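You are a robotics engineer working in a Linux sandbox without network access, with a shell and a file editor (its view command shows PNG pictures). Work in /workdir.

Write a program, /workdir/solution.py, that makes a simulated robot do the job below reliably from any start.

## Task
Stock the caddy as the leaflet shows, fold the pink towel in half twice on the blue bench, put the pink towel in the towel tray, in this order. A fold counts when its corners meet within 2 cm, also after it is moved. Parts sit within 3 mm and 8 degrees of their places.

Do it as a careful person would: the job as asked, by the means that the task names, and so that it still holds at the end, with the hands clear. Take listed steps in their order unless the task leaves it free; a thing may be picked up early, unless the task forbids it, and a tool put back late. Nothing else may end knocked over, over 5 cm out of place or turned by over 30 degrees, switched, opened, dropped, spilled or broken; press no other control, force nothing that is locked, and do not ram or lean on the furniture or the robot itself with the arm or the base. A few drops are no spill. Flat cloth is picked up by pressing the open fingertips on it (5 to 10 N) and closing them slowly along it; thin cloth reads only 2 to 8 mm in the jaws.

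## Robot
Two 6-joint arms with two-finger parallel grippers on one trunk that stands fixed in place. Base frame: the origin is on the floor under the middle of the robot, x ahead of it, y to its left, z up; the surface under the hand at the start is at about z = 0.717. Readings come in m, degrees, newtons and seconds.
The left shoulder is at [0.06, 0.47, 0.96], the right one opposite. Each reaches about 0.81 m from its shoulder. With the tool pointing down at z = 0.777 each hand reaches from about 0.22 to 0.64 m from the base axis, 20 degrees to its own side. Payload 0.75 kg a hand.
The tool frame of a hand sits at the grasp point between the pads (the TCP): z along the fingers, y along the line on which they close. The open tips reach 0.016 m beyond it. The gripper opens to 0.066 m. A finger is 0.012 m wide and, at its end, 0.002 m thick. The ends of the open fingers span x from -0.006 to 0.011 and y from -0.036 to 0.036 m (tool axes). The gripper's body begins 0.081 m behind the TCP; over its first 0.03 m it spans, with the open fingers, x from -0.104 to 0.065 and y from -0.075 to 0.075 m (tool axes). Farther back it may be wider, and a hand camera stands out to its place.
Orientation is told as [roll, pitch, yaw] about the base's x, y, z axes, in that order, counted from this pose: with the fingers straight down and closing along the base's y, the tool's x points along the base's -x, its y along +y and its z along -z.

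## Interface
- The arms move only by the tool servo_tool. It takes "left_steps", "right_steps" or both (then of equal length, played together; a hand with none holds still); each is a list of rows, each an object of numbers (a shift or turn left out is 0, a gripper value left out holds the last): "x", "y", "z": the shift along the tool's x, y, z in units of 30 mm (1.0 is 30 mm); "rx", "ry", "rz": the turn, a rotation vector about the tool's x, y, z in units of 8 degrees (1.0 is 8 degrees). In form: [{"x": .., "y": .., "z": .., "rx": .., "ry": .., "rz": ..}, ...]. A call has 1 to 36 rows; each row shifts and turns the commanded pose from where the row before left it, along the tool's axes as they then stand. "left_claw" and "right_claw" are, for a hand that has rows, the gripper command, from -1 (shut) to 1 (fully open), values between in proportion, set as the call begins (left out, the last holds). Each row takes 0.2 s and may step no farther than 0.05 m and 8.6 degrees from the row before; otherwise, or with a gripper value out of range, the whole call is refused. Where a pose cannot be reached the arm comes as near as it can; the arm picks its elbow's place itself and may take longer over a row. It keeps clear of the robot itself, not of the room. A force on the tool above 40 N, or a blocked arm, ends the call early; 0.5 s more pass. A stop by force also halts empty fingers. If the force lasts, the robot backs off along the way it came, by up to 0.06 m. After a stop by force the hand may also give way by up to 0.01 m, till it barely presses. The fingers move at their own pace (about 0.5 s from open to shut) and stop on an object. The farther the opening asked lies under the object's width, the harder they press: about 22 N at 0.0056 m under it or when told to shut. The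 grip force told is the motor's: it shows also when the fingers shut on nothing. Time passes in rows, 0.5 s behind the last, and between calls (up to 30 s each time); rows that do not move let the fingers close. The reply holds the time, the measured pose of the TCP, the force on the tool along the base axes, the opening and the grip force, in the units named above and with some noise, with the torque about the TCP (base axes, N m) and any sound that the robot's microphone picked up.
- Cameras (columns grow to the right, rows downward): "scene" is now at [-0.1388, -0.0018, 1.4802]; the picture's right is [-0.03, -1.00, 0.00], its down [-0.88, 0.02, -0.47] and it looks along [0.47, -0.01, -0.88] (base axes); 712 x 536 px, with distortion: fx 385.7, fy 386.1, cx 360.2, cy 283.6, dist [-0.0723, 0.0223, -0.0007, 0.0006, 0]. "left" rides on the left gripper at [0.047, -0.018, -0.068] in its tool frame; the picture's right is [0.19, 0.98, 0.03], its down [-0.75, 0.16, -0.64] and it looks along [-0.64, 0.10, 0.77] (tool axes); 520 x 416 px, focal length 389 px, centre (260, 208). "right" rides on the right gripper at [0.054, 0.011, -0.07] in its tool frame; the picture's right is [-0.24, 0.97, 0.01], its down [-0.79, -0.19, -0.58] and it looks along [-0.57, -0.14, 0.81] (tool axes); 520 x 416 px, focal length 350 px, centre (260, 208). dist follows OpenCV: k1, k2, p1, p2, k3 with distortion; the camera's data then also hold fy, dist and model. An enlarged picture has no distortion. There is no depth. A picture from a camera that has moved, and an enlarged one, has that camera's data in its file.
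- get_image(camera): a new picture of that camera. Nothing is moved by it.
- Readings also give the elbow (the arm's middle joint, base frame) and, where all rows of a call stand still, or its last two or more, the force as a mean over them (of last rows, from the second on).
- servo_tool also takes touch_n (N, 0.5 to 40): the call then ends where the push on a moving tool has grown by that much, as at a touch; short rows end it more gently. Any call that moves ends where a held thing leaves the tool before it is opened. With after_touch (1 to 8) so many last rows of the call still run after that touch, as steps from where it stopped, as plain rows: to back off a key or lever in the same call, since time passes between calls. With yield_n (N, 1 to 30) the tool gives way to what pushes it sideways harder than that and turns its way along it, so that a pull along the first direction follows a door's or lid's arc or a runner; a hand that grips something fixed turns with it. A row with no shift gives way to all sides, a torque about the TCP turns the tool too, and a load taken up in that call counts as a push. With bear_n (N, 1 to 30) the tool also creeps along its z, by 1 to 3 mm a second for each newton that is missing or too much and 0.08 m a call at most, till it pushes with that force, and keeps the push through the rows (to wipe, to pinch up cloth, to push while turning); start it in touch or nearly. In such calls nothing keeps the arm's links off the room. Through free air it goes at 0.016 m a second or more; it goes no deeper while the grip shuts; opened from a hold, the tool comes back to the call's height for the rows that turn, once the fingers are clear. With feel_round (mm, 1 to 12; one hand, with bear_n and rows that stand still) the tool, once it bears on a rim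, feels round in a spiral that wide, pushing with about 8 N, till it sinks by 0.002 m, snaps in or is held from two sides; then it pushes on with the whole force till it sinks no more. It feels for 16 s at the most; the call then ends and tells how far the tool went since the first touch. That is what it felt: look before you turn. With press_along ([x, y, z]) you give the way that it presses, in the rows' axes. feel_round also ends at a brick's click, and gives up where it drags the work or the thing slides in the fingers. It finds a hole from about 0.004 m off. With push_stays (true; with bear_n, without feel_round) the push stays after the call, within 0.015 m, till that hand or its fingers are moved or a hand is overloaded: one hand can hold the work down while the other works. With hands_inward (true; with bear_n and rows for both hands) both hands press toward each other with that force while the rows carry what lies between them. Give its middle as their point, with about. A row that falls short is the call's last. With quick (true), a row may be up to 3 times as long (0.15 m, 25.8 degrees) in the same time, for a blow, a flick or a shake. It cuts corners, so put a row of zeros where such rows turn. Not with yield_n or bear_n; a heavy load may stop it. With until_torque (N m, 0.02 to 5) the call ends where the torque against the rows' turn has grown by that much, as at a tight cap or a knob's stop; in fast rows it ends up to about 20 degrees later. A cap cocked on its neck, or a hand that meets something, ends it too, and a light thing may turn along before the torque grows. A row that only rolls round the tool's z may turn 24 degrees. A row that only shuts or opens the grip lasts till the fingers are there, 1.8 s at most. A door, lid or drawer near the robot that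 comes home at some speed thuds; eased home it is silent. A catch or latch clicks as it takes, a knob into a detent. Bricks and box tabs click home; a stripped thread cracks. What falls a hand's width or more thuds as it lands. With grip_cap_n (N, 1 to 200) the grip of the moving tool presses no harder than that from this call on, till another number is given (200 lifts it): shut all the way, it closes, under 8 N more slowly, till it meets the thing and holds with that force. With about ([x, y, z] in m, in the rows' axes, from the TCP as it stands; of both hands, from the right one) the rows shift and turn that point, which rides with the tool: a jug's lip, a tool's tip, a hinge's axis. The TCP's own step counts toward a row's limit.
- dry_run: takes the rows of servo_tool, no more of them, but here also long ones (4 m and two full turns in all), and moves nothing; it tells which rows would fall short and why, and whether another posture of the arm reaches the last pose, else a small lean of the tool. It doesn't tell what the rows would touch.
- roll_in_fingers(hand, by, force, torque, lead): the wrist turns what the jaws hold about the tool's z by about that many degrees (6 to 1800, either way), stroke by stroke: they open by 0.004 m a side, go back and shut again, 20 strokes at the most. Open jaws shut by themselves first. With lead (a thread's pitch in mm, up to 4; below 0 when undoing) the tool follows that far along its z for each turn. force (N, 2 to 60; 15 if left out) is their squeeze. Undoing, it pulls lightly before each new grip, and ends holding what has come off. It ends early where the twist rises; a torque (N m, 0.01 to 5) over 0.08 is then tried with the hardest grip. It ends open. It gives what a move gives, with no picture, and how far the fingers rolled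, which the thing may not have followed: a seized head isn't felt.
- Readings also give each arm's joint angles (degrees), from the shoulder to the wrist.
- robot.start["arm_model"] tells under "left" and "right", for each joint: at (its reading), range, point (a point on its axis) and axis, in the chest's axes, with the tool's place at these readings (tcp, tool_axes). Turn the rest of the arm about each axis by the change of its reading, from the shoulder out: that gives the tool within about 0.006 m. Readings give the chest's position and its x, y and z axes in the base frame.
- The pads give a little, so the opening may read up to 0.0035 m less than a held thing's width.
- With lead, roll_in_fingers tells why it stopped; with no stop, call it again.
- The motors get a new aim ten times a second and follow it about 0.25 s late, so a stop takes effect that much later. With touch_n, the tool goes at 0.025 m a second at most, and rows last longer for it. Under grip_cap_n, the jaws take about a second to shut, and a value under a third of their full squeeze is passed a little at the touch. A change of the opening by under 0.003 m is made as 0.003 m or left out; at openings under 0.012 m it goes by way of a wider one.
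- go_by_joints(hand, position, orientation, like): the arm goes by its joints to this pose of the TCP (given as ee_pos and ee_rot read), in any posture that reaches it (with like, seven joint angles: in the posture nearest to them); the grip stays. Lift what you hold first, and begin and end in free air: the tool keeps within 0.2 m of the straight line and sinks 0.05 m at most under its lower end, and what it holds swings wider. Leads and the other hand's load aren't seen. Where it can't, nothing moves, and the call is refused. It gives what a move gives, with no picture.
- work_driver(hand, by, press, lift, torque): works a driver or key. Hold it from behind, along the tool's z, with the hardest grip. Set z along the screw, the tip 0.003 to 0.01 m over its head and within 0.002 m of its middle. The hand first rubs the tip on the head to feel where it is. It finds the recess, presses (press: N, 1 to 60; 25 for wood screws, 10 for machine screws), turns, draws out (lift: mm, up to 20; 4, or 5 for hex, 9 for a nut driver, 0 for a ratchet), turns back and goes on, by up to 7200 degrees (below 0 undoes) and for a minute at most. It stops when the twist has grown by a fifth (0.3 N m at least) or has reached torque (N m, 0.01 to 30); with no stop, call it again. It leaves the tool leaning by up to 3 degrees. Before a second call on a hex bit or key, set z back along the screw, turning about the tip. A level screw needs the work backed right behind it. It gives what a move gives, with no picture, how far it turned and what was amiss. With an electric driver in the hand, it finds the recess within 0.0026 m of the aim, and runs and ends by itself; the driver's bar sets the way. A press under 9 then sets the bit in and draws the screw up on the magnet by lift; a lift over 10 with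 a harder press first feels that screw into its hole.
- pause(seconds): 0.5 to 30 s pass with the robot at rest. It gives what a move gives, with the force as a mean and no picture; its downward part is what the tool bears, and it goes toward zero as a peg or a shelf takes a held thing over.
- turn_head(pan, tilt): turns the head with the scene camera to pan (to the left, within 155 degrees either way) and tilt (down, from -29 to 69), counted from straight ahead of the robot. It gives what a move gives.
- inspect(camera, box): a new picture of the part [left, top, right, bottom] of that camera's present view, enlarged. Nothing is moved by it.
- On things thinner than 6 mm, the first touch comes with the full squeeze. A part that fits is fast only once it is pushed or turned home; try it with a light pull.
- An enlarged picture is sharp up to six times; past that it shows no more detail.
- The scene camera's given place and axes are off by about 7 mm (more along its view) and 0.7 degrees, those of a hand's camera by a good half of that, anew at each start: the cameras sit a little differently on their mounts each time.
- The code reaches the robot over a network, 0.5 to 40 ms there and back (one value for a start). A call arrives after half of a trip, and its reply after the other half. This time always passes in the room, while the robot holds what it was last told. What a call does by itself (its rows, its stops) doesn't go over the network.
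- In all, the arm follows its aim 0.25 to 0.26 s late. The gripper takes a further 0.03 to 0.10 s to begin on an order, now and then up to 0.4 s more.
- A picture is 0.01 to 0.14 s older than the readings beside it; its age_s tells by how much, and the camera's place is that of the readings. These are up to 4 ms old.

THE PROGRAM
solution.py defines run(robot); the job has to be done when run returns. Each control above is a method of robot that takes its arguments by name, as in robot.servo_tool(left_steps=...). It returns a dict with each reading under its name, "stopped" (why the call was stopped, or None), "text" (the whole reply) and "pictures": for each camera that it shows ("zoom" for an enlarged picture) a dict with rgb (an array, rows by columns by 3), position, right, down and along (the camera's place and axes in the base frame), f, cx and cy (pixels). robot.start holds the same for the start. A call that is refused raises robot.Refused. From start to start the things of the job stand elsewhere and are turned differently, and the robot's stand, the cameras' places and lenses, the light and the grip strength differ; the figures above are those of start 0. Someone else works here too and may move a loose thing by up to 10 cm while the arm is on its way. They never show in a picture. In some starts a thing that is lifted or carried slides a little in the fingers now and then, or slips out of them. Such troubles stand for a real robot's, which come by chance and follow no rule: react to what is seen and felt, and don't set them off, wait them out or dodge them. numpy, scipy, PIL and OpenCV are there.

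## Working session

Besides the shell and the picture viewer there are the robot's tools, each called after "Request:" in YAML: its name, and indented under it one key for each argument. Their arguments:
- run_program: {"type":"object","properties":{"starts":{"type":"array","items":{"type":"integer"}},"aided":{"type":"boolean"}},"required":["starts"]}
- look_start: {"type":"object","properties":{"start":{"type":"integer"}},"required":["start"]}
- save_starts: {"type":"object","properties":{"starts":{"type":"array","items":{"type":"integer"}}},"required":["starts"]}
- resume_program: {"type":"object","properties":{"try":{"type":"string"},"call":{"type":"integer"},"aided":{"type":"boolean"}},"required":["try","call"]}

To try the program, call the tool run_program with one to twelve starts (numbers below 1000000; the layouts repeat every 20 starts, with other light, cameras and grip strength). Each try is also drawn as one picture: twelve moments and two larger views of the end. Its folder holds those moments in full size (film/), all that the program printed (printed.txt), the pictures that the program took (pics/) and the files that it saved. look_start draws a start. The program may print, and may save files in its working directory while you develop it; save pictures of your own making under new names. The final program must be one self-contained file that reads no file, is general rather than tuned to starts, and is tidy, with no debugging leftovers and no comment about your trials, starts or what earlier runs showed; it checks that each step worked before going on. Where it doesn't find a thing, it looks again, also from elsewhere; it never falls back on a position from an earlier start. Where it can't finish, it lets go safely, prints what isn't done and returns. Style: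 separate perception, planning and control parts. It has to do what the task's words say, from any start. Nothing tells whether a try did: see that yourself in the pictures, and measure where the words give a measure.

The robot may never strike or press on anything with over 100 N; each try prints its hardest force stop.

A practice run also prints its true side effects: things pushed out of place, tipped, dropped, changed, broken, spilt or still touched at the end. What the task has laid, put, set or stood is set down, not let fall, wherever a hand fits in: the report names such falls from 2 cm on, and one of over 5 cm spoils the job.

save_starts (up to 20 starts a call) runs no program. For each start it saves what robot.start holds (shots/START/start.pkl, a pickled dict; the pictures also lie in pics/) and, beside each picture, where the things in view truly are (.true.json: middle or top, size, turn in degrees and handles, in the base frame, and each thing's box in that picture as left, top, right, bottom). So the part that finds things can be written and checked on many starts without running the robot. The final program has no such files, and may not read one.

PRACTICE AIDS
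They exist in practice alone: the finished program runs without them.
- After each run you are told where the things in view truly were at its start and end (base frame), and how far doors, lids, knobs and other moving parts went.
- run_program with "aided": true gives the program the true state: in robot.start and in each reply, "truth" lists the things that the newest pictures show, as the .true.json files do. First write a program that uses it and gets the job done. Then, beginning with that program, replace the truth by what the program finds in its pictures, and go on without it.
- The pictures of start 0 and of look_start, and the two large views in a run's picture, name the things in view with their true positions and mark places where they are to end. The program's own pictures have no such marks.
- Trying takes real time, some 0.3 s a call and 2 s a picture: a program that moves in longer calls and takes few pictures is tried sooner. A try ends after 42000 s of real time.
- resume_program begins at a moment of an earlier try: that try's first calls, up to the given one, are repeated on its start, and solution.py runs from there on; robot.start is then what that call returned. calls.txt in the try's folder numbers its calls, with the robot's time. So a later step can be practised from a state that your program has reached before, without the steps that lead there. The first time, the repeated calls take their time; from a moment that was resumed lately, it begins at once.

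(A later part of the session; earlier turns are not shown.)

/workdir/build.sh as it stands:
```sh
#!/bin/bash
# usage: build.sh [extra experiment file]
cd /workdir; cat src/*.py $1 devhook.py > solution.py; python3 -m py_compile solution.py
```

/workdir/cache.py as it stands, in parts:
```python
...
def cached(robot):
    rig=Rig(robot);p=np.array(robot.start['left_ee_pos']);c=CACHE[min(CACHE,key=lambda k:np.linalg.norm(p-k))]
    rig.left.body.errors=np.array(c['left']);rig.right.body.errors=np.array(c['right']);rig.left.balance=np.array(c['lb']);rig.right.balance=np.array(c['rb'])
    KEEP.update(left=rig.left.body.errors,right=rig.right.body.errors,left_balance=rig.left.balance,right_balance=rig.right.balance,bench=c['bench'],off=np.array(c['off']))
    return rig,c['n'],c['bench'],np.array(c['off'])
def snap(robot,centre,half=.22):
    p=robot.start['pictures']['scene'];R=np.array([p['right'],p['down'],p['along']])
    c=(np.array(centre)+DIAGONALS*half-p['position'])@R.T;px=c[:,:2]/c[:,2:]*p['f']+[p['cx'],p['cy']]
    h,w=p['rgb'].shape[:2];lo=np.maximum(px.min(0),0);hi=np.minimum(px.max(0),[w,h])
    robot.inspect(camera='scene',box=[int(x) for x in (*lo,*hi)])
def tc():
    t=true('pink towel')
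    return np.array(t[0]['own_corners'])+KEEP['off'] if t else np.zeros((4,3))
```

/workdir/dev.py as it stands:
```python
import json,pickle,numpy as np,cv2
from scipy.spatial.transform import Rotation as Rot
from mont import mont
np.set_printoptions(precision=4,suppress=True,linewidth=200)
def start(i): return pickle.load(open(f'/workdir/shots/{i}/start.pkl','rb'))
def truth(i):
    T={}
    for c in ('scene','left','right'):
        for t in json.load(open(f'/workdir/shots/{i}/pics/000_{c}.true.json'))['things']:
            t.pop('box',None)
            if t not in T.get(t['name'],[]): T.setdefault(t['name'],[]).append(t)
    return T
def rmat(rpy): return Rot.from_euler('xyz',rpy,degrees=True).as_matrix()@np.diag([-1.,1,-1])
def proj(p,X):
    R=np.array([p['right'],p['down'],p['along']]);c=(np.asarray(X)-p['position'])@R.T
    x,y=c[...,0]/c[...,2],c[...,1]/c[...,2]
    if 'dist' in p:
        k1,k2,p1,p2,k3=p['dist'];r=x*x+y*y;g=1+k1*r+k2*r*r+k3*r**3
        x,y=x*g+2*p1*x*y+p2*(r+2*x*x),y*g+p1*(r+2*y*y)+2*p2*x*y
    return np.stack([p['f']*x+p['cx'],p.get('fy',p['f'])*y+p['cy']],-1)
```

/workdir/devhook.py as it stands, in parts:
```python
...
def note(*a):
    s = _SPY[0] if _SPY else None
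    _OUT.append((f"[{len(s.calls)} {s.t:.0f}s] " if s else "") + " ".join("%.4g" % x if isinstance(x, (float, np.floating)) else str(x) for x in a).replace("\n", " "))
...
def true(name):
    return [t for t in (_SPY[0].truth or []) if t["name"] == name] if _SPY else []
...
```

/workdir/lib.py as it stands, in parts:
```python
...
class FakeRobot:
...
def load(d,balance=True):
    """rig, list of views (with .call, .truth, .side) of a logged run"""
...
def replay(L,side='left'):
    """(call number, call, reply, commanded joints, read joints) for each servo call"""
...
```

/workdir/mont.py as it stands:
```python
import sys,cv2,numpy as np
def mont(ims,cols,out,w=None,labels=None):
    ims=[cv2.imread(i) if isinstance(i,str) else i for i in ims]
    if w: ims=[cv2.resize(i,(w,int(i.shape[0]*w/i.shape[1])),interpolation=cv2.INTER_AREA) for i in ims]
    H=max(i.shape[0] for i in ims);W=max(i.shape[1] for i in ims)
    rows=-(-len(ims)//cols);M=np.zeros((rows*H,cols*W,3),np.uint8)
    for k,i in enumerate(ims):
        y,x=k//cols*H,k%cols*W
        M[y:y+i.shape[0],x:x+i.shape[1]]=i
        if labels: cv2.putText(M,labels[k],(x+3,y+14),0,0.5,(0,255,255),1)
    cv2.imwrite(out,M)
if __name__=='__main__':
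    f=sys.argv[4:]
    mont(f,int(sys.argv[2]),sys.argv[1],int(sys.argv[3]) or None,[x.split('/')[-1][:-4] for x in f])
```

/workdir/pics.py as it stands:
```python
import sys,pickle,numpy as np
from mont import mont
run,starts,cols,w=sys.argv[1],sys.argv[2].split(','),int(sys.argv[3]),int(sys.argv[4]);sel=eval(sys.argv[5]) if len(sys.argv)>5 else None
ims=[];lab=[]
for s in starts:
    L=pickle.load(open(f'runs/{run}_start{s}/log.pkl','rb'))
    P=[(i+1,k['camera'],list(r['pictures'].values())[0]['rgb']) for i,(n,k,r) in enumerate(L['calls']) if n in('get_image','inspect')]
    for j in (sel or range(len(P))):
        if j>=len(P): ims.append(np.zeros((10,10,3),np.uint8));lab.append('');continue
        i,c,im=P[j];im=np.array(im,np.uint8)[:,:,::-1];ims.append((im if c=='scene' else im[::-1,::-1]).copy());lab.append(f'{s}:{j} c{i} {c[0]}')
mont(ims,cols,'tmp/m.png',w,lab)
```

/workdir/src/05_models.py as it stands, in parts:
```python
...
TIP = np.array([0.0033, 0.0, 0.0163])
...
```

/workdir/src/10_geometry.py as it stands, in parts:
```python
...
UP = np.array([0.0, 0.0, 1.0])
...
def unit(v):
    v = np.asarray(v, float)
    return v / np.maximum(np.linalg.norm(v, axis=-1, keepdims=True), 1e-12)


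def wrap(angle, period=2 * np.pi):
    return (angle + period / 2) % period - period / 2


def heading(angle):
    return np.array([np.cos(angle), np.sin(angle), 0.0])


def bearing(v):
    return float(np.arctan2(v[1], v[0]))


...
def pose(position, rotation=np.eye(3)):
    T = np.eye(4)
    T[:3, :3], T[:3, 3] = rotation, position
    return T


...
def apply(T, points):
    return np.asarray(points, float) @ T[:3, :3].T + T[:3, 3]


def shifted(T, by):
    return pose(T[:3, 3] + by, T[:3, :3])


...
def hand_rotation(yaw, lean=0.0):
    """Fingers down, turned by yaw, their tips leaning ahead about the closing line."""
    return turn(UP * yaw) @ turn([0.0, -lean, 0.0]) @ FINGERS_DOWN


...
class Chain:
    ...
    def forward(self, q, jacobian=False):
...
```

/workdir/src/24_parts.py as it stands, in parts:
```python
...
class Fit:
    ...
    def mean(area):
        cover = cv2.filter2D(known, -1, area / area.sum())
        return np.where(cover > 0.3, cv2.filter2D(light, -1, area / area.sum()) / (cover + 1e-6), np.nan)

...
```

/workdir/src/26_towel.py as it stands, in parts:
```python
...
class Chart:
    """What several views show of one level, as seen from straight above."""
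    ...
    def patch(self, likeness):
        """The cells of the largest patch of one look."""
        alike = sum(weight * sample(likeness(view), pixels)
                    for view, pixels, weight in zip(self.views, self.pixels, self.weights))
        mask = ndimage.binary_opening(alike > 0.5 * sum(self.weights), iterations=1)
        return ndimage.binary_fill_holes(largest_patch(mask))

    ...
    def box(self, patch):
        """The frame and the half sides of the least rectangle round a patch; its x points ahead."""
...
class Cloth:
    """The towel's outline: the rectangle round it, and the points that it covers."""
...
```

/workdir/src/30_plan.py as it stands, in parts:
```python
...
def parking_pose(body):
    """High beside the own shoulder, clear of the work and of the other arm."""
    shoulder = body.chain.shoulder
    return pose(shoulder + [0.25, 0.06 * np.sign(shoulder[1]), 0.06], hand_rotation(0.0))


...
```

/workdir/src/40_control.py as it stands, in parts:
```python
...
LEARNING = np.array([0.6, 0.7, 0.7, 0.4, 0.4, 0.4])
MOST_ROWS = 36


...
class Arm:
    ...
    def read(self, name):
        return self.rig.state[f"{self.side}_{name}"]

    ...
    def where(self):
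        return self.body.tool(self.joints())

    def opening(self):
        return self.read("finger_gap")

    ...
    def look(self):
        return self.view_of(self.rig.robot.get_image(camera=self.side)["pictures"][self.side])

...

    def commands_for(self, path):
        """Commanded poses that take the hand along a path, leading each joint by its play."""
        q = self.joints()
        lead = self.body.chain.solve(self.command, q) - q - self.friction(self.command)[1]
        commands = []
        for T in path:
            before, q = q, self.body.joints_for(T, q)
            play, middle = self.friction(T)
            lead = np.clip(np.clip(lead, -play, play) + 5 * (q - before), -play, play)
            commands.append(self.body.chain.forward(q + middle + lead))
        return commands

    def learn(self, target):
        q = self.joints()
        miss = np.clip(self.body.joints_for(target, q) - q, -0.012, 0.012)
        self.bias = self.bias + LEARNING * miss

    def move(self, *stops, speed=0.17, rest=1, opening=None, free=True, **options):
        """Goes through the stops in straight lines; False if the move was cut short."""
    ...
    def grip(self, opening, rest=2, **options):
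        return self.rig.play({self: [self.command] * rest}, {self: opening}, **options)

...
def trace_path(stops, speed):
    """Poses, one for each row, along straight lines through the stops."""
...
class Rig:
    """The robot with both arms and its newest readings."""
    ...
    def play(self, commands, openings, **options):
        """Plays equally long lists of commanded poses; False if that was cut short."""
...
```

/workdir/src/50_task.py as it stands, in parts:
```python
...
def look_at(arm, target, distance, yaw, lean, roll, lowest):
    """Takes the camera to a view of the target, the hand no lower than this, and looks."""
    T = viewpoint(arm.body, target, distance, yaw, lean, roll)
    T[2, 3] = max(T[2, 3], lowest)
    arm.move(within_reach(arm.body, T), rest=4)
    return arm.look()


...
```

View /workdir/tmp/m.png

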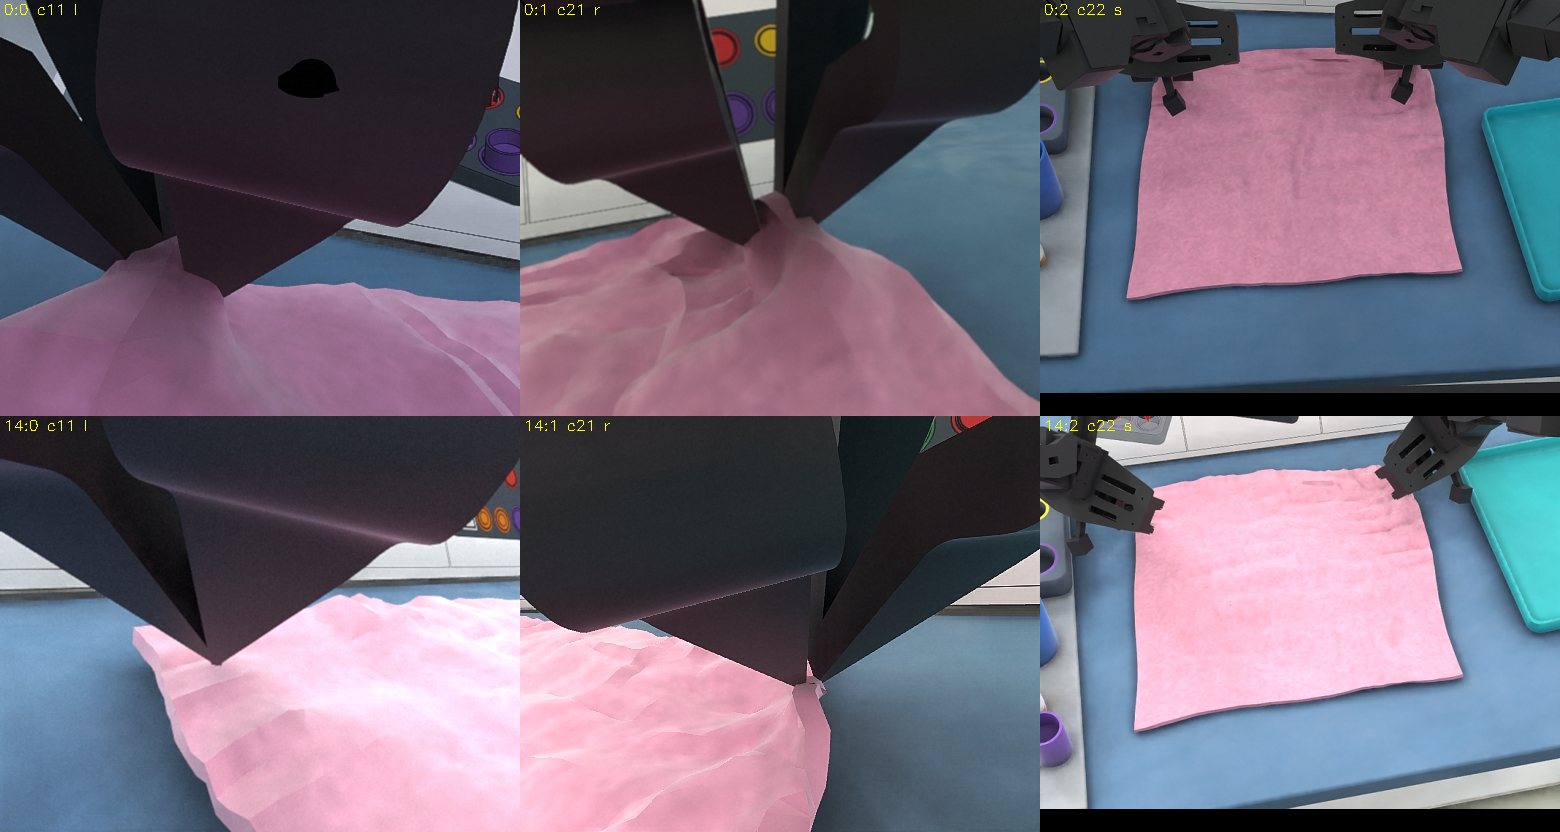

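```bash
cd /workdir && cat > tmp/a.py <<'E'
import sys;sys.path.insert(0,'/workdir')
from lib import *
for d in ('012_start2','012_start6','012_start13'):
    L=pickle.load(open(f'runs/{d}/log.pkl','rb'));rig=Rig(FakeRobot(L['start']));ch=rig.left.body.chain
    E=[];T=[]
    for i,k,r,c,q in replay(L):
        J=ch.forward(q,True)[1];T.append(-J.T@np.r_[r['left_force'],r['left_torque']]);E.append(c-q)
    E=np.diff(E,axis=0);T0=np.array(T);T=np.diff(T,axis=0)
    print(d,[(round(float(E[:,j]@T[:,j]/(E[:,j]@E[:,j])),1),round(float(T[:,j]@T[:,j]/(E[:,j]@T[:,j])),1)) for j in range(6)],T0.mean(0).round(2),T0.std(0).round(2))
E
python3 tmp/a.py
```

```text
012_start2 [(21.7, 297.8), (12.9, 351.3), (54.4, 227.9), (5.2, 151.3), (25.3, 565.7), (3.8, 16.5)] [-0.06  0.02 -0.03 -0.02 -0.06  0.  ] [0.26 0.66 0.86 0.1  0.61 0.04]
012_start6 [(16.6, 405.9), (24.1, 262.3), (70.3, 166.9), (2.6, 182.2), (-0.4, -23588.2), (1.8, 27.7)] [-0.    0.1  -0.01 -0.01 -0.06 -0.  ] [0.26 0.87 0.82 0.1  0.49 0.04]
012_start13 [(7.2, 972.0), (29.2, 220.0), (78.8, 141.1), (1.7, 587.7), (-16.0, -1048.6), (2.5, 24.0)] [-0.03  0.07 -0.03 -0.01 -0.08 -0.  ] [0.27 0.77 0.95 0.11 0.58 0.03]
```

```bash
cd /workdir && python3 - <<'E'
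p='/workdir/src/40_control.py';s=open(p).read()
s=s.replace('''MOST_ROWS = 36
''','''# Newton metres that a joint gives for each radian by which its command leads it.
STIFFNESS = np.array([43.0, 265.0, 227.0, 10.0, 37.0, 10.0])
MOST_ROWS = 36
''')
s=s.replace('''    def commands_for(self, path):
        """Commanded poses that take the hand along a path, leading each joint by its play."""''','''    def commands_for(self, path, push=0.0):
        """Commanded poses that take the hand along a path, leading each joint by its play and
        by what it takes to push down with so many newtons."""''')
s=s.replace('''            commands.append(self.body.chain.forward(q + middle + lead))''','''            commands.append(self.body.chain.forward(q + middle + lead + push * self.give(q)))''')
s=s.replace('''    def commands_for(''','''    def give(self, joints):
        """How far the joints' commands lead them for each newton with which the tips push down."""
        tool, J = self.body.chain.forward(joints + self.body.errors[:6], jacobian=True)
        return J.T @ np.r_[-UP, np.cross(tool[:3, :3] @ TIP, -UP)] / STIFFNESS

    def commands_for(''')
open(p,'w').write(s)
E
cat > exc.py <<'E'
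def tip_pose(p,yaw,lean=0):
    R=hand_rotation(yaw,lean);return pose(p-R@TIP,R)
def both(rig,stops,speed=.08,rest=1,opening=None,push=0,learn=True):
    paths={a:trace_path([a.where(),*s],speed) for a,s in stops.items()}
    n=max(map(len,paths.values()))
    ok=rig.play({a:a.commands_for([p[min(len(p)-1,int((k+1)*len(p)/n-1e-9))] for k in range(n)]+p[-1:]*rest,push) for a,p in paths.items()},{a:(opening[a] if isinstance(opening,dict) else opening) for a in stops})
    if ok and learn and not push:
        for a in stops: a.learn(paths[a][-1])
    return ok
def err(T): return [(((apply(a.where(),TIP)-apply(t,TIP))*1e3).round().astype(int).tolist(),a.read('force')[2],a.opening()) for a,t in T.items()]
def pinch(rig,T,W,force=7,steps=4):
    up=lambda h:{a:[shifted(t,UP*h)] for a,t in T.items()}
    both(rig,up(.05),.12,opening=W);both(rig,up(.02),.06);both(rig,up(.007),.03)
    both(rig,up(0),.03,2,push=force);note('bear',err(T))
    for w in np.linspace(1,0,steps+1)[1:]: rig.play({a:[a.command]*2 for a in T},{a:W[a]*w for a in T})
    note('pinched',err(T))
    both(rig,up(.015),.03,2);note('lifted',err(T))
def mm(x): return np.round(np.asarray(x)*1e3).astype(int).tolist()
E
cat > ex6.py <<'E'
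def run(robot):
    rig,n,bench,off=cached(robot);L,R=rig.left,rig.right;A=((L,3,0,1),(R,2,1,-1))
    c=tc();c[:,2]=bench+.004;m=c.mean(0);X=unit(c[2]+c[3]-c[0]-c[1]);Y=np.cross(UP,X);yaw0=bearing(X)
    width,turned,margin={0:(.04,0,.004),14:(.04,45,.010),16:(.05,0,-.008)}[n]
    T={};P={}
    for arm,far,near,s in A:
        line=heading(yaw0-s*np.radians(turned))
        P[arm]=c[near]+line*(width/2+margin)-(.014*s*Y if turned==0 else 0)
        T[arm]=tip_pose(P[arm],yaw0-s*np.radians(90+turned))
    gap=lambda:mm(tc()[[3,2]]-tc()[[0,1]])
    both(rig,{a:[shifted(T[a],UP*.12)] for a in T},.17)
    pinch(rig,T,{L:width,R:width});L.look();R.look();snap(robot,m);note(mm(tc()-c))
    both(rig,{a:[tip_pose(P[a]+.05*X+UP*.1,yaw0-s*np.radians(90+turned/2)),tip_pose(P[a]+UP*.21,yaw0-s*np.pi/2)] for a,f,_,s in A},.08,3);snap(robot,m);note('up',mm(tc()-c))
    d=tc();d[:,2]=bench+.004
    Q={a:d[f]+(P[a]-c[nr])@Y*Y-.015*X for a,f,nr,s in A}
    def at(back,h,u): return {a:[tip_pose(Q[a]-back*X+UP*h,yaw0-s*np.radians(90-turned*u))] for a,f,_,s in A}
    for w in ((.135,.135,0),(.06,.075,.6),(0,.014,1)):
        both(rig,at(*w),.06,2);snap(robot,m);note(w,mm(tc()-c),gap(),L.opening(),R.opening())
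    L.look();R.look()
    both(rig,at(0,.014,1),.07,4,opening=.04);L.look();R.look();note('open',gap())
    both(rig,at(0,.09,1),.07,3,opening=.066);L.look();R.look()
    both(rig,{a:[parking_pose(a.body)] for a in T},.2);snap(robot,m);note('end',gap(),true('pink towel')[0]['lies_open'])
E
./build.sh "cache.py exc.py ex6.py"
```

```text
(no output)
```

Request:
run_program:
  starts: [0,14,16]
  aided: true

```text
start 0: the program ran to its end; ended at 40 s after 31 calls; force stops 0; side effects: none; picture: runs/015_start0/film.png
truly, at the start (base frame, m): mouthwash beaker middle [0.434, 0.26, 0.76], turned -88.0 degrees; polish tub middle [0.4, 0.427, 0.746], turned 99.0 degrees; brushing timer middle [0.434, 0.386, 0.76], turned 143.0 degrees; microbrush tube middle [0.345, 0.469, 0.757], turned -87.0 degrees; mixing pot middle [0.302, 0.408, 0.743], turned -8.0 degrees; mixing pot middle [0.276, 0.317, 0.743], turned 96.0 degrees; varnish bottle middle [0.354, 0.378, 0.755], turned -130.0 degrees; varnish bottle middle [0.366, 0.258, 0.755], turned -88.0 degrees; floss dispenser middle [0.32, 0.334, 0.748], turned 26.0 degrees; pink towel middle [0.467, 0.018, 0.72], its own corners [[0.307, 0.171, 0.72], [0.315, -0.131, 0.721], [0.619, -0.129, 0.72], [0.611, 0.174, 0.72]], 100% lying open; blue bench top [0.592, 0.018, 0.717], turned -88.0 degrees; towel tray top [0.433, -0.288, 0.721], turned -81.0 degrees; hygiene set-up board middle [0.435, 0.347, 0.721], turned -88.0 degrees; hygiene caddy middle [0.541, 0.351, 0.737], turned -88.0 degrees; towel tray middle [0.433, -0.288, 0.728], turned -81.0 degrees
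truly, at the end (base frame, m): mouthwash beaker middle [0.434, 0.26, 0.76], turned -88.0 degrees; polish tub middle [0.4, 0.427, 0.746], turned 99.0 degrees; brushing timer middle [0.434, 0.386, 0.76], turned 143.0 degrees; microbrush tube middle [0.345, 0.469, 0.757], turned -87.0 degrees; mixing pot middle [0.302, 0.408, 0.743], turned -8.0 degrees; mixing pot middle [0.276, 0.317, 0.743], turned 96.0 degrees; varnish bottle middle [0.354, 0.378, 0.755], turned -130.0 degrees; varnish bottle middle [0.366, 0.258, 0.755], turned -88.0 degrees; floss dispenser middle [0.32, 0.334, 0.748], turned 26.0 degrees; pink towel middle [0.367, 0.019, 0.724], its own corners [[0.458, 0.161, 0.729], [0.433, -0.132, 0.72], [0.415, -0.133, 0.72], [0.428, 0.168, 0.72]], 53% lying open; blue bench top [0.592, 0.018, 0.717], turned -88.0 degrees; towel tray top [0.433, -0.288, 0.721], turned -81.0 degrees; hygiene set-up board middle [0.435, 0.347, 0.721], turned -88.0 degrees; towel tray middle [0.433, -0.288, 0.728], turned -81.0 degrees; hygiene caddy middle [0.541, 0.351, 0.737], turned -88.0 degrees

start 14: the program ran to its end; ended at 43 s after 31 calls; force stops 0; side effects: none; picture: runs/015_start14/film.png
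truly, at the start (base frame, m): mouthwash beaker middle [0.45, 0.255, 0.766], turned -83.0 degrees; polish tub middle [0.443, 0.421, 0.75], turned -3.0 degrees; brushing timer middle [0.421, 0.363, 0.765], turned 175.0 degrees; microbrush tube middle [0.369, 0.429, 0.762], turned 104.0 degrees; mixing pot middle [0.297, 0.424, 0.747], turned 100.0 degrees; mixing pot middle [0.335, 0.224, 0.747], turned 64.0 degrees; varnish bottle middle [0.344, 0.329, 0.76], turned 165.0 degrees; varnish bottle middle [0.377, 0.246, 0.76], turned -83.0 degrees; floss dispenser middle [0.288, 0.287, 0.752], turned 54.0 degrees; pink towel middle [0.505, 0.011, 0.722], its own corners [[0.332, 0.15, 0.722], [0.366, -0.151, 0.723], [0.668, -0.124, 0.722], [0.635, 0.177, 0.722]], 100% lying open; blue bench top [0.629, 0.02, 0.719], turned -83.0 degrees; towel tray top [0.567, -0.314, 0.723], turned -80.0 degrees; hygiene set-up board middle [0.446, 0.336, 0.723], turned -83.0 degrees; hygiene caddy middle [0.561, 0.349, 0.74], turned -83.0 degrees; towel tray middle [0.567, -0.314, 0.728], turned -80.0 degrees
truly, at the end (base frame, m): mouthwash beaker middle [0.45, 0.255, 0.766], turned -83.0 degrees; polish tub middle [0.443, 0.421, 0.75], turned -3.0 degrees; brushing timer middle [0.421, 0.363, 0.765], turned 175.0 degrees; microbrush tube middle [0.369, 0.429, 0.762], turned 104.0 degrees; mixing pot middle [0.297, 0.424, 0.747], turned 100.0 degrees; mixing pot middle [0.335, 0.224, 0.747], turned 64.0 degrees; varnish bottle middle [0.344, 0.329, 0.76], turned 165.0 degrees; varnish bottle middle [0.377, 0.246, 0.76], turned -83.0 degrees; floss dispenser middle [0.288, 0.287, 0.752], turned 54.0 degrees; pink towel middle [0.428, -0.129, 0.731], its own corners [[0.299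, -0.033, 0.738], [0.499, -0.222, 0.746], [0.517, -0.244, 0.726], [0.528, 0.035, 0.722]], 61% lying open; blue bench top [0.629, 0.02, 0.719], turned -83.0 degrees; towel tray top [0.567, -0.314, 0.723], turned -80.0 degrees; hygiene set-up board middle [0.446, 0.336, 0.723], turned -83.0 degrees; hygiene caddy middle [0.561, 0.349, 0.74], turned -83.0 degrees; towel tray middle [0.567, -0.314, 0.728], turned -80.0 degrees

start 16: the program ran to its end; ended at 38 s after 31 calls; force stops 0; side effects: none; picture: runs/015_start16/film.png
truly, at the start (base frame, m): mouthwash beaker middle [0.447, 0.243, 0.767], turned -92.0 degrees; polish tub middle [0.456, 0.429, 0.751], turned -87.0 degrees; brushing timer middle [0.401, 0.336, 0.765], turned 27.0 degrees; microbrush tube middle [0.4, 0.417, 0.762], turned -144.0 degrees; mixing pot middle [0.308, 0.429, 0.748], turned 29.0 degrees; mixing pot middle [0.318, 0.263, 0.748], turned -139.0 degrees; varnish bottle middle [0.354, 0.423, 0.76], turned -133.0 degrees; varnish bottle middle [0.356, 0.37, 0.76], turned 160.0 degrees; floss dispenser middle [0.303, 0.337, 0.753], turned 98.0 degrees; pink towel middle [0.463, -0.003, 0.725], its own corners [[0.314, 0.162, 0.725], [0.299, -0.14, 0.726], [0.602, -0.161, 0.725], [0.617, 0.141, 0.725]], 100% lying open; blue bench top [0.587, -0.013, 0.722], turned -92.0 degrees; towel tray top [0.434, -0.321, 0.726], turned -132.0 degrees; hygiene set-up board middle [0.456, 0.328, 0.726], turned -92.0 degrees; hygiene caddy middle [0.575, 0.323, 0.742], turned -92.0 degrees; towel tray middle [0.434, -0.321, 0.732], turned -132.0 degrees; caddy leaflet middle [0.743, -0.106, 0.862], turned -93.0 degrees
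truly, at the end (base frame, m): mouthwash beaker middle [0.447, 0.243, 0.767], turned -92.0 degrees; polish tub middle [0.456, 0.429, 0.751], turned -87.0 degrees; brushing timer middle [0.401, 0.336, 0.765], turned 27.0 degrees; microbrush tube middle [0.4, 0.417, 0.762], turned -144.0 degrees; mixing pot middle [0.308, 0.429, 0.748], turned 29.0 degrees; mixing pot middle [0.318, 0.263, 0.748], turned -139.0 degrees; varnish bottle middle [0.354, 0.423, 0.76], turned -133.0 degrees; varnish bottle middle [0.356, 0.37, 0.76], turned 160.0 degrees; floss dispenser middle [0.303, 0.337, 0.753], turned 98.0 degrees; pink towel middle [0.368, -0.002, 0.729], its own corners [[0.455, 0.143, 0.737], [0.445, -0.148, 0.735], [0.421, -0.153, 0.725], [0.431, 0.149, 0.725]], 54% lying open; blue bench top [0.587, -0.013, 0.722], turned -92.0 degrees; towel tray top [0.434, -0.321, 0.726], turned -132.0 degrees; towel tray middle [0.434, -0.321, 0.732], turned -132.0 degrees; hygiene set-up board middle [0.456, 0.328, 0.726], turned -92.0 degrees; hygiene caddy middle [0.575, 0.323, 0.742], turned -92.0 degrees
```

```bash
cd /workdir && for s in 0 14 16; do echo == $s; cut -c1-220 runs/015_start$s/out.txt | head -30; done; python3 pics.py 015 0,14,16 7 230
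```

```text
== 0
[5 9s] bear [([-1, 2, -1], 9.7, 0.04), ([-1, -1, -3], 7.2, 0.04)]
[8 13s] !! stopped in row 2 (right hand): the held thing left the tool; the commanded pose is now the measured one {}
[9 19s] pinched [([-1, 0, -1], 3.1, 0.0039), ([-2, 1, -2], 2.6, 0.0037)]
[10 20s] lifted [([-1, 1, 16], -1.5, 0.0037), ([0, 1, 17], -1.8, 0.0032)]
[13 20s] [[23, 3, 15], [-4, 25, 3], [-20, 1, -1], [-20, 1, -1]]
[15 24s] up [[23, 2, 211], [-7, 26, 196], [-184, 3, -1], [-187, 3, -1]]
[17 27s] (0.135, 0.135, 0) [[-33, 6, 133], [-58, 30, 123], [-185, 3, -1], [-188, 2, -1]] [[149, -1, -134], [177, -25, -124]] 0.0037 0.0032
[19 30s] (0.06, 0.075, 0.6) [[42, 7, 74], [16, 32, 65], [-185, 3, -1], [-188, 2, -1]] [[74, -2, -75], [103, -27, -66]] 0.0037 0.0032
[21 32s] (0, 0.014, 1) [[103, 6, 15], [71, 31, 11], [-185, 3, -1], [-188, 2, -1]] [[13, -1, -16], [48, -26, -12]] 0.0039 0.0032
[26 34s] open [[33, 12, -10], [47, -32, -30]]
[31 40s] end [[-30, 7, -9], [-18, -1, 0]] 0.53
[31 40s] wall 132.3 cpu 0.6752
== 14
[5 11s] bear [([-3, 4, -3], 8.3, 0.04), ([-3, -2, -3], 6.9, 0.0397)]
[9 20s] pinched [([-3, 3, -3], 9.6, 0.0014), ([-3, 4, -3], 3.6, 0.0041)]
[10 22s] !! stopped in row 4 (left hand): the held thing left the tool; the commanded pose is now the measured one {}
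[10 22s] lifted [([-1, 2, 11], -0.4, 0.0), ([-1, 0, 14], 0.6, 0.0038)]
[13 22s] [[1, -13, -2], [15, 19, 6], [-14, 2, -2], [-16, 1, -2]]
[15 26s] up [[-56, -158, -1], [10, 22, 203], [-164, -120, 19], [-76, -131, -2]]
[17 30s] (0.135, 0.135, 0) [[-74, -205, -20], [-17, -84, 128], [-156, -121, 2], [-107, -142, -2]] [[270, 90, 18], [163, -10, -126]] 0 0.0038
[19 33s] (0.06, 0.075, 0.6) [[-79, -208, -13], [56, -75, 67], [-157, -122, 2], [-107, -142, -2]] [[275, 93, 11], [89, -20, -65]] 0 0.0038
[20 34s] !! None {'left hand out of reach, approached as far as the arm can': 'row 4 (row 4: joint 2 at its end (1 is at the shoulder); short by 0.01 m and 2.0 degrees)'}
[21 34s] (0, 0.014, 1) [[-33, -182, 11], [86, -69, 41], [-156, -121, 2], [-107, -142, -2]] [[229, 67, -13], [60, -25, -39]] 0 0.0038
[24 36s] !! None {'left hand out of reach, approached as far as the arm can': 'row 5 (row 5: joint 2 at its end (1 is at the shoulder); short by 0.009 m and 2.0 degrees)'}
[26 36s] open [[229, 68, -16], [19, -22, -16]]
[31 42s] end [[229, 68, -16], [18, -22, -20]] 0.61
[31 42s] wall 120.7 cpu 1.102
== 16
[5 9s] bear [([-1, 2, 0], 9.6, 0.0499), ([-1, -1, -1], 6.7, 0.0499)]
[9 16s] pinched [([0, 1, 0], 9.0, 0.0043), ([0, -2, -2], 9.0, 0.004)]
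[10 18s] lifted [([0, 0, 15], -1.4, 0.0042), ([-2, -1, 13], -1.4, 0.0039)]
[13 18s] [[21, -4, 14], [19, 1, 14], [-22, 2, -1], [-26, 2, -1]]
[15 22s] up [[17, -5, 208], [21, 0, 211], [-183, 9, -1], [-189, 9, -1]]
[17 24s] (0.135, 0.135, 0) [[-30, -5, 135], [-26, 1, 135], [-184, 9, -1], [-189, 9, -1]] [[144, -7, -136], [145, -13, -136]] 0.0042 0.0039
[19 27s] (0.06, 0.075, 0.6) [[42, -9, 74], [48, -2, 75], [-184, 9, -1], [-189, 9, -1]] [[72, -3, -75], [71, -10, -76]] 0.0042 0.0039
[21 30s] (0, 0.014, 1) [[102, -14, 13], [108, -6, 15], [-180, 9, -1], [-186, 8, -1]] [[15, 1, -14], [15, -6, -16]] 0.0042 0.0039
[26 31s] open [[-2, 8, -37], [-4, -11, -35]]
[31 38s] end [[-24, 6, -12], [-24, -5, -10]] 0.54
[31 38s] wall 112.1 cpu 0.6916
```

View /workdir/tmp/m.png

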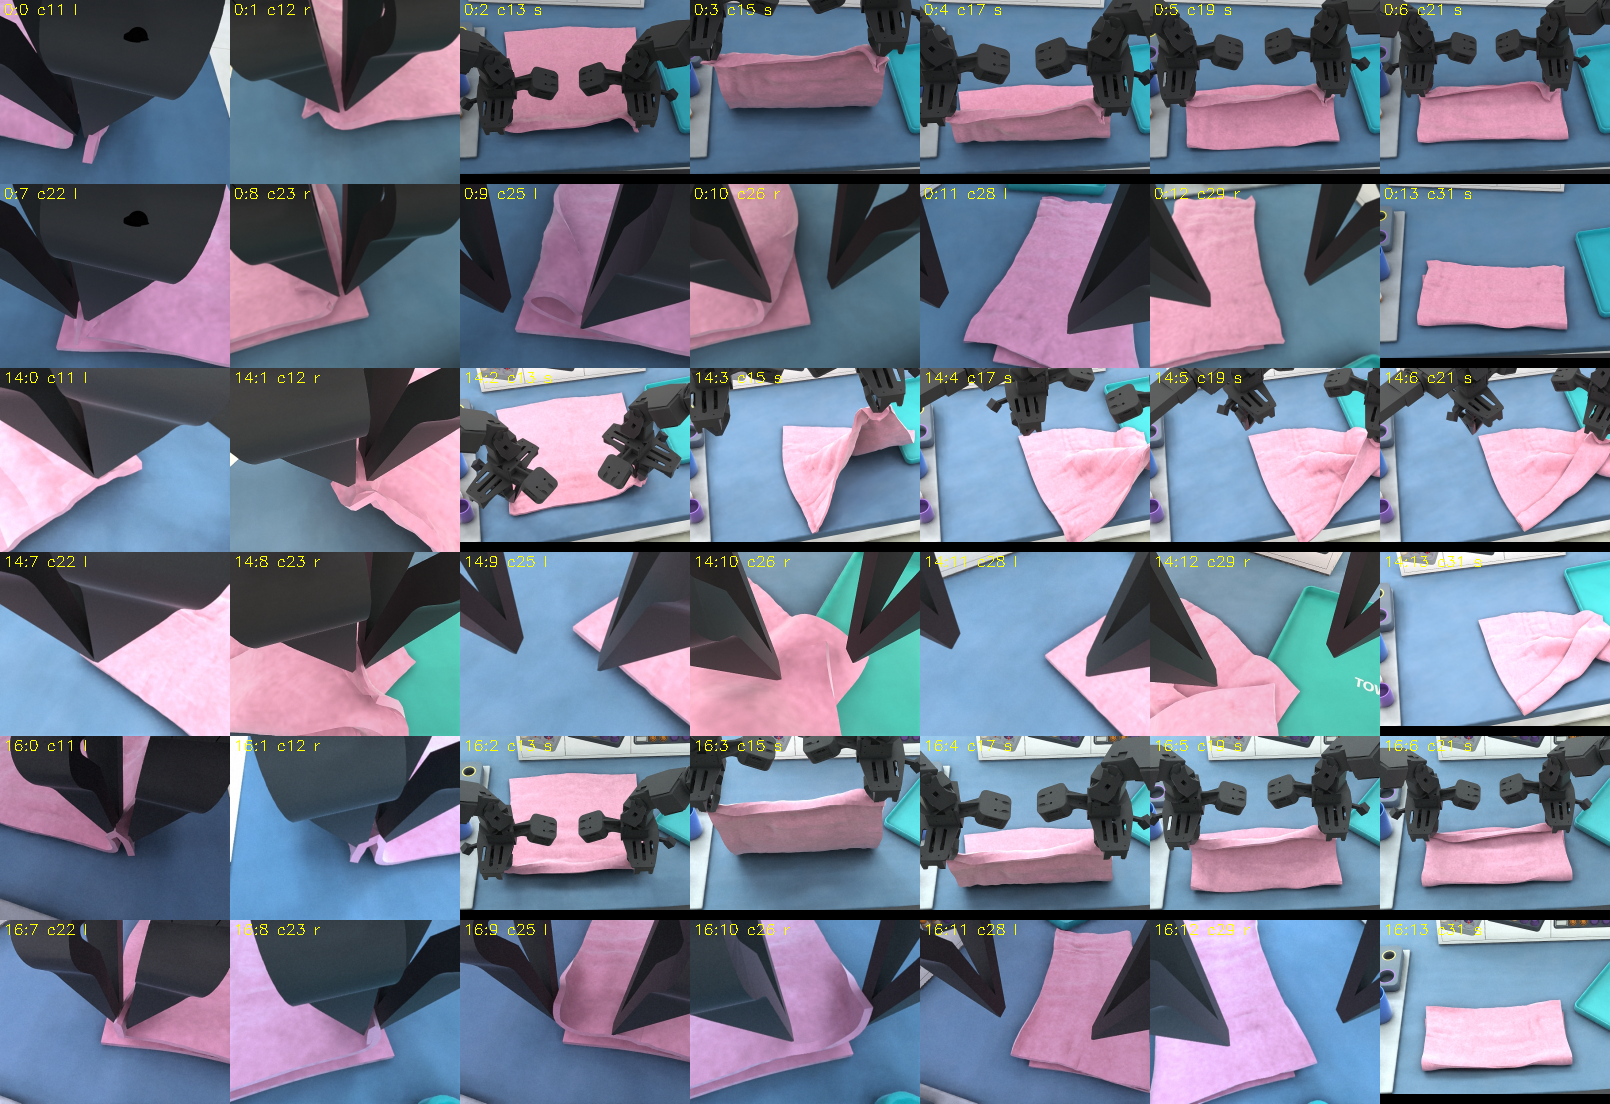

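```bash
cd /workdir && cat > ex6.py <<'E'
def fold1(robot,rig,bench,film=False):
    L,R=rig.left,rig.right;A=((L,3,0,1),(R,2,1,-1))
    c=tc();c[:,2]=bench+.004;m=c.mean(0);X=unit(c[2]+c[3]-c[0]-c[1]);Y=np.cross(UP,X);yaw0=bearing(X)
    P={a:c[nr]+X*.017-.014*s*Y for a,f,nr,s in A};T={a:tip_pose(P[a],yaw0-s*np.pi/2) for a,f,nr,s in A}
    gap=lambda:mm(tc()[[3,2]]-tc()[[0,1]])
    both(rig,{a:[shifted(T[a],UP*.12)] for a in T},.17)
    pinch(rig,T,{L:.05,R:.05})
    both(rig,{a:[shifted(T[a],.05*X+UP*.1),shifted(T[a],.02*X+UP*.21)] for a in T},.08,3)
    d=tc();d[:,2]=bench+.004
    Q={a:d[f]+(P[a]-c[nr])@Y*Y-.039*X for a,f,nr,s in A}
    def at(back,h): return {a:[shifted(T[a],Q[a]-P[a]-back*X+UP*h)] for a in T}
    for w in ((.115,.125),(.055,.07),(0,.014)): both(rig,at(*w),.06,1)
    both(rig,at(0,.014),.07,4,opening=.04)
    both(rig,at(0,.09),.07,3,opening=.066);L.look();R.look();note('fold1',gap(),true('pink towel')[0]['lies_open'])
    L.move(parking_pose(L.body))
    return X,Y,m
def gap4():
    c=tc();return mm(c[[0,1,2]]-c[3]),mm(max(np.linalg.norm(a-b) for a in c for b in c))
def run(robot):
    rig,n,bench,off=cached(robot);L,R=rig.left,rig.right
    X,Y,m=fold1(robot,rig,bench);yaw0=bearing(X);m=m-.1*X-.05*Y
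    width,inset,along={0:(.05,.017,.075),14:(.06,.022,.075),16:(.06,.022,.055)}[n]
    c=tc();p=c[[1,2]].mean(0)-along*X+inset*Y;p[2]=bench+.009;T=tip_pose(p,yaw0)
    R.move(shifted(T,UP*.09));pinch(rig,{R:T},{R:width});R.look();snap(robot,m,.17)
    both(rig,{R:[shifted(T,.05*Y+UP*.1),shifted(T,.04*Y+UP*.19)]},.08,3);snap(robot,m,.17);note('up',mm(tc()-c))
    d=tc();q=d[[0,3]].mean(0)-along*X-(inset+width/2-.003)*Y;q[2]=p[2]
    def at(back,h): return {R:[tip_pose(q-back*Y+UP*h,yaw0)]}
    for w in ((.11,.125),(.055,.07),(0,.016)): both(rig,at(*w),.06,1);note(w,gap4())
    R.look();snap(robot,m,.17)
    both(rig,at(0,.016),.07,4,opening=.05)
    both(rig,at(0,.12),.07,3,opening=.066);R.look();snap(robot,m,.17);note('fold2',gap4(),true('pink towel')[0]['lies_open'],true('pink towel')[0]['top_z']-bench)
    v=[look_at(R,q-.03*Y,.3,y,-25,0,bench+.1) for y in (0,70)]
    ch=Chart(v,bench+.012);pt=ch.patch(pinkness);cl=Cloth(*ch.box(pt),ch.grid[pt]);note(mm(cl.half*2))
    X,Y=cl.frame[:3,0],cl.frame[:3,1]
    s={0:-1,14:-1,16:1}[n]
    p=cl.middle+s*Y*(cl.half[1]-.025);p[2]=bench+.014;T=tip_pose(p,bearing(X))
    R.move(shifted(T,UP*.09));pinch(rig,{R:T},{R:.066});R.look();note(gap4())
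    both(rig,{R:[shifted(T,-s*.04*Y+UP*.07),shifted(T,-s*.06*Y+UP*.16)]},.06,3);snap(robot,m,.17);note('up',gap4())
    tr=true('towel tray')[-1];t=np.array(tr.get('centre',tr.get('top')))+off;t[2]=bench+.018;ty=wrap(np.radians(tr['yaw']),np.pi/2);Y=heading(ty+np.pi/2)
    for a,h in ((-.06,.16),(-.06,.11),(-.01,.06),(.025,.016)): both(rig,{R:[tip_pose(t+s*a*Y+UP*h,ty)]},.07,1);note(a,h,gap4())
    snap(robot,t,.15);R.grip(.066,4);R.move(shifted(R.where(),UP*.1),speed=.06)
    look_at(R,t,.25,0,-25,0,bench+.1);snap(robot,t,.15);note('end',gap4())
E
./build.sh "cache.py exc.py ex6.py"
```

```text
(no output)
```

Request:
run_program:
  starts: [0,14,16]
  aided: true

```text
start 0: the program ran to its end; ended at 108 s after 69 calls; force stops 0; side effects: none; picture: runs/016_start0/film.png
truly, at the start (base frame, m): mouthwash beaker middle [0.434, 0.26, 0.76], turned -88.0 degrees; polish tub middle [0.4, 0.427, 0.746], turned 99.0 degrees; brushing timer middle [0.434, 0.386, 0.76], turned 143.0 degrees; microbrush tube middle [0.345, 0.469, 0.757], turned -87.0 degrees; mixing pot middle [0.302, 0.408, 0.743], turned -8.0 degrees; mixing pot middle [0.276, 0.317, 0.743], turned 96.0 degrees; varnish bottle middle [0.354, 0.378, 0.755], turned -130.0 degrees; varnish bottle middle [0.366, 0.258, 0.755], turned -88.0 degrees; floss dispenser middle [0.32, 0.334, 0.748], turned 26.0 degrees; pink towel middle [0.467, 0.018, 0.72], its own corners [[0.307, 0.171, 0.72], [0.315, -0.131, 0.721], [0.619, -0.129, 0.72], [0.611, 0.174, 0.72]], 100% lying open; blue bench top [0.592, 0.018, 0.717], turned -88.0 degrees; towel tray top [0.433, -0.288, 0.721], turned -81.0 degrees; hygiene set-up board middle [0.435, 0.347, 0.721], turned -88.0 degrees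; hygiene caddy middle [0.541, 0.351, 0.737], turned -88.0 degrees; towel tray middle [0.433, -0.288, 0.728], turned -81.0 degrees
truly, at the end (base frame, m): mouthwash beaker middle [0.434, 0.26, 0.76], turned -88.0 degrees; polish tub middle [0.4, 0.427, 0.746], turned 99.0 degrees; brushing timer middle [0.434, 0.386, 0.76], turned 143.0 degrees; microbrush tube middle [0.345, 0.469, 0.757], turned -87.0 degrees; mixing pot middle [0.302, 0.408, 0.743], turned -8.0 degrees; mixing pot middle [0.276, 0.317, 0.743], turned 96.0 degrees; varnish bottle middle [0.354, 0.378, 0.755], turned -130.0 degrees; varnish bottle middle [0.366, 0.258, 0.755], turned -88.0 degrees; floss dispenser middle [0.32, 0.334, 0.748], turned 26.0 degrees; pink towel middle [0.375, -0.017, 0.729], its own corners [[0.451, 0.074, 0.727], [0.439, 0.076, 0.742], [0.328, -0.15, 0.72], [0.45, 0.076, 0.72]], 36% lying open; blue bench top [0.592, 0.018, 0.717], turned -88.0 degrees; towel tray top [0.433, -0.288, 0.721], turned -81.0 degrees; towel tray middle [0.433, -0.288, 0.728], turned -81.0 degrees; hygiene set-up board middle [0.435, 0.347, 0.721], turned -88.0 degrees; hygiene caddy middle [0.541, 0.351, 0.737], turned -88.0 degrees

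start 14: the program ran to its end; ended at 108 s after 69 calls; force stops 0; side effects: none; picture: runs/016_start14/film.png
truly, at the start (base frame, m): mouthwash beaker middle [0.45, 0.255, 0.766], turned -83.0 degrees; polish tub middle [0.443, 0.421, 0.75], turned -3.0 degrees; brushing timer middle [0.421, 0.363, 0.765], turned 175.0 degrees; microbrush tube middle [0.369, 0.429, 0.762], turned 104.0 degrees; mixing pot middle [0.297, 0.424, 0.747], turned 100.0 degrees; mixing pot middle [0.335, 0.224, 0.747], turned 64.0 degrees; varnish bottle middle [0.344, 0.329, 0.76], turned 165.0 degrees; varnish bottle middle [0.377, 0.246, 0.76], turned -83.0 degrees; floss dispenser middle [0.288, 0.287, 0.752], turned 54.0 degrees; pink towel middle [0.505, 0.011, 0.722], its own corners [[0.332, 0.15, 0.722], [0.366, -0.151, 0.723], [0.668, -0.124, 0.722], [0.635, 0.177, 0.722]], 100% lying open; blue bench top [0.629, 0.02, 0.719], turned -83.0 degrees; towel tray top [0.567, -0.314, 0.723], turned -80.0 degrees; hygiene set-up board middle [0.446, 0.336, 0.723], turned -83.0 degrees; hygiene caddy middle [0.561, 0.349, 0.74], turned -83.0 degrees; towel tray middle [0.567, -0.314, 0.728], turned -80.0 degrees
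truly, at the end (base frame, m): mouthwash beaker middle [0.45, 0.255, 0.766], turned -83.0 degrees; polish tub middle [0.443, 0.421, 0.75], turned -3.0 degrees; brushing timer middle [0.421, 0.363, 0.765], turned 175.0 degrees; microbrush tube middle [0.369, 0.429, 0.762], turned 104.0 degrees; mixing pot middle [0.297, 0.424, 0.747], turned 100.0 degrees; mixing pot middle [0.335, 0.224, 0.747], turned 64.0 degrees; varnish bottle middle [0.344, 0.329, 0.76], turned 165.0 degrees; varnish bottle middle [0.377, 0.246, 0.76], turned -83.0 degrees; floss dispenser middle [0.288, 0.287, 0.752], turned 54.0 degrees; pink towel middle [0.559, -0.31, 0.739], its own corners [[0.62, -0.252, 0.731], [0.618, -0.235, 0.734], [0.622, -0.237, 0.739], [0.628, -0.256, 0.726]], 24% lying open; blue bench top [0.629, 0.02, 0.719], turned -83.0 degrees; towel tray top [0.567, -0.314, 0.723], turned -80.0 degrees; towel tray middle [0.567, -0.314, 0.728], turned -80.0 degrees; hygiene set-up board middle [0.446, 0.336, 0.723], turned -83.0 degrees; hygiene caddy middle [0.561, 0.349, 0.74], turned -83.0 degrees; caddy leaflet middle [0.8, 0.022, 0.848], turned -84.0 degrees

start 16: the program ran to its end; ended at 120 s after 69 calls; force stops 0; side effects: none; picture: runs/016_start16/film.png
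truly, at the start (base frame, m): mouthwash beaker middle [0.447, 0.243, 0.767], turned -92.0 degrees; polish tub middle [0.456, 0.429, 0.751], turned -87.0 degrees; brushing timer middle [0.401, 0.336, 0.765], turned 27.0 degrees; microbrush tube middle [0.4, 0.417, 0.762], turned -144.0 degrees; mixing pot middle [0.308, 0.429, 0.748], turned 29.0 degrees; mixing pot middle [0.318, 0.263, 0.748], turned -139.0 degrees; varnish bottle middle [0.354, 0.423, 0.76], turned -133.0 degrees; varnish bottle middle [0.356, 0.37, 0.76], turned 160.0 degrees; floss dispenser middle [0.303, 0.337, 0.753], turned 98.0 degrees; pink towel middle [0.463, -0.003, 0.725], its own corners [[0.314, 0.162, 0.725], [0.299, -0.14, 0.726], [0.602, -0.161, 0.725], [0.617, 0.141, 0.725]], 100% lying open; blue bench top [0.587, -0.013, 0.722], turned -92.0 degrees; towel tray top [0.434, -0.321, 0.726], turned -132.0 degrees; hygiene set-up board middle [0.456, 0.328, 0.726], turned -92.0 degrees; hygiene caddy middle [0.575, 0.323, 0.742], turned -92.0 degrees; towel tray middle [0.434, -0.321, 0.732], turned -132.0 degrees; caddy leaflet middle [0.743, -0.106, 0.862], turned -93.0 degrees
truly, at the end (base frame, m): mouthwash beaker middle [0.447, 0.243, 0.767], turned -92.0 degrees; polish tub middle [0.456, 0.429, 0.751], turned -87.0 degrees; brushing timer middle [0.401, 0.336, 0.765], turned 27.0 degrees; microbrush tube middle [0.4, 0.417, 0.762], turned -144.0 degrees; mixing pot middle [0.308, 0.429, 0.748], turned 29.0 degrees; mixing pot middle [0.318, 0.263, 0.748], turned -139.0 degrees; varnish bottle middle [0.354, 0.423, 0.76], turned -133.0 degrees; varnish bottle middle [0.356, 0.37, 0.76], turned 160.0 degrees; floss dispenser middle [0.303, 0.337, 0.753], turned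 98.0 degrees; pink towel middle [0.392, -0.029, 0.734], its own corners [[0.465, 0.056, 0.734], [0.437, 0.066, 0.74], [0.373, -0.145, 0.74], [0.449, 0.088, 0.725]], 37% lying open; blue bench top [0.587, -0.013, 0.722], turned -92.0 degrees; towel tray top [0.434, -0.321, 0.726], turned -132.0 degrees; towel tray middle [0.434, -0.321, 0.732], turned -132.0 degrees; caddy leaflet middle [0.743, -0.106, 0.862], turned -93.0 degrees; hygiene set-up board middle [0.456, 0.328, 0.726], turned -92.0 degrees; hygiene caddy middle [0.575, 0.323, 0.742], turned -92.0 degrees
```

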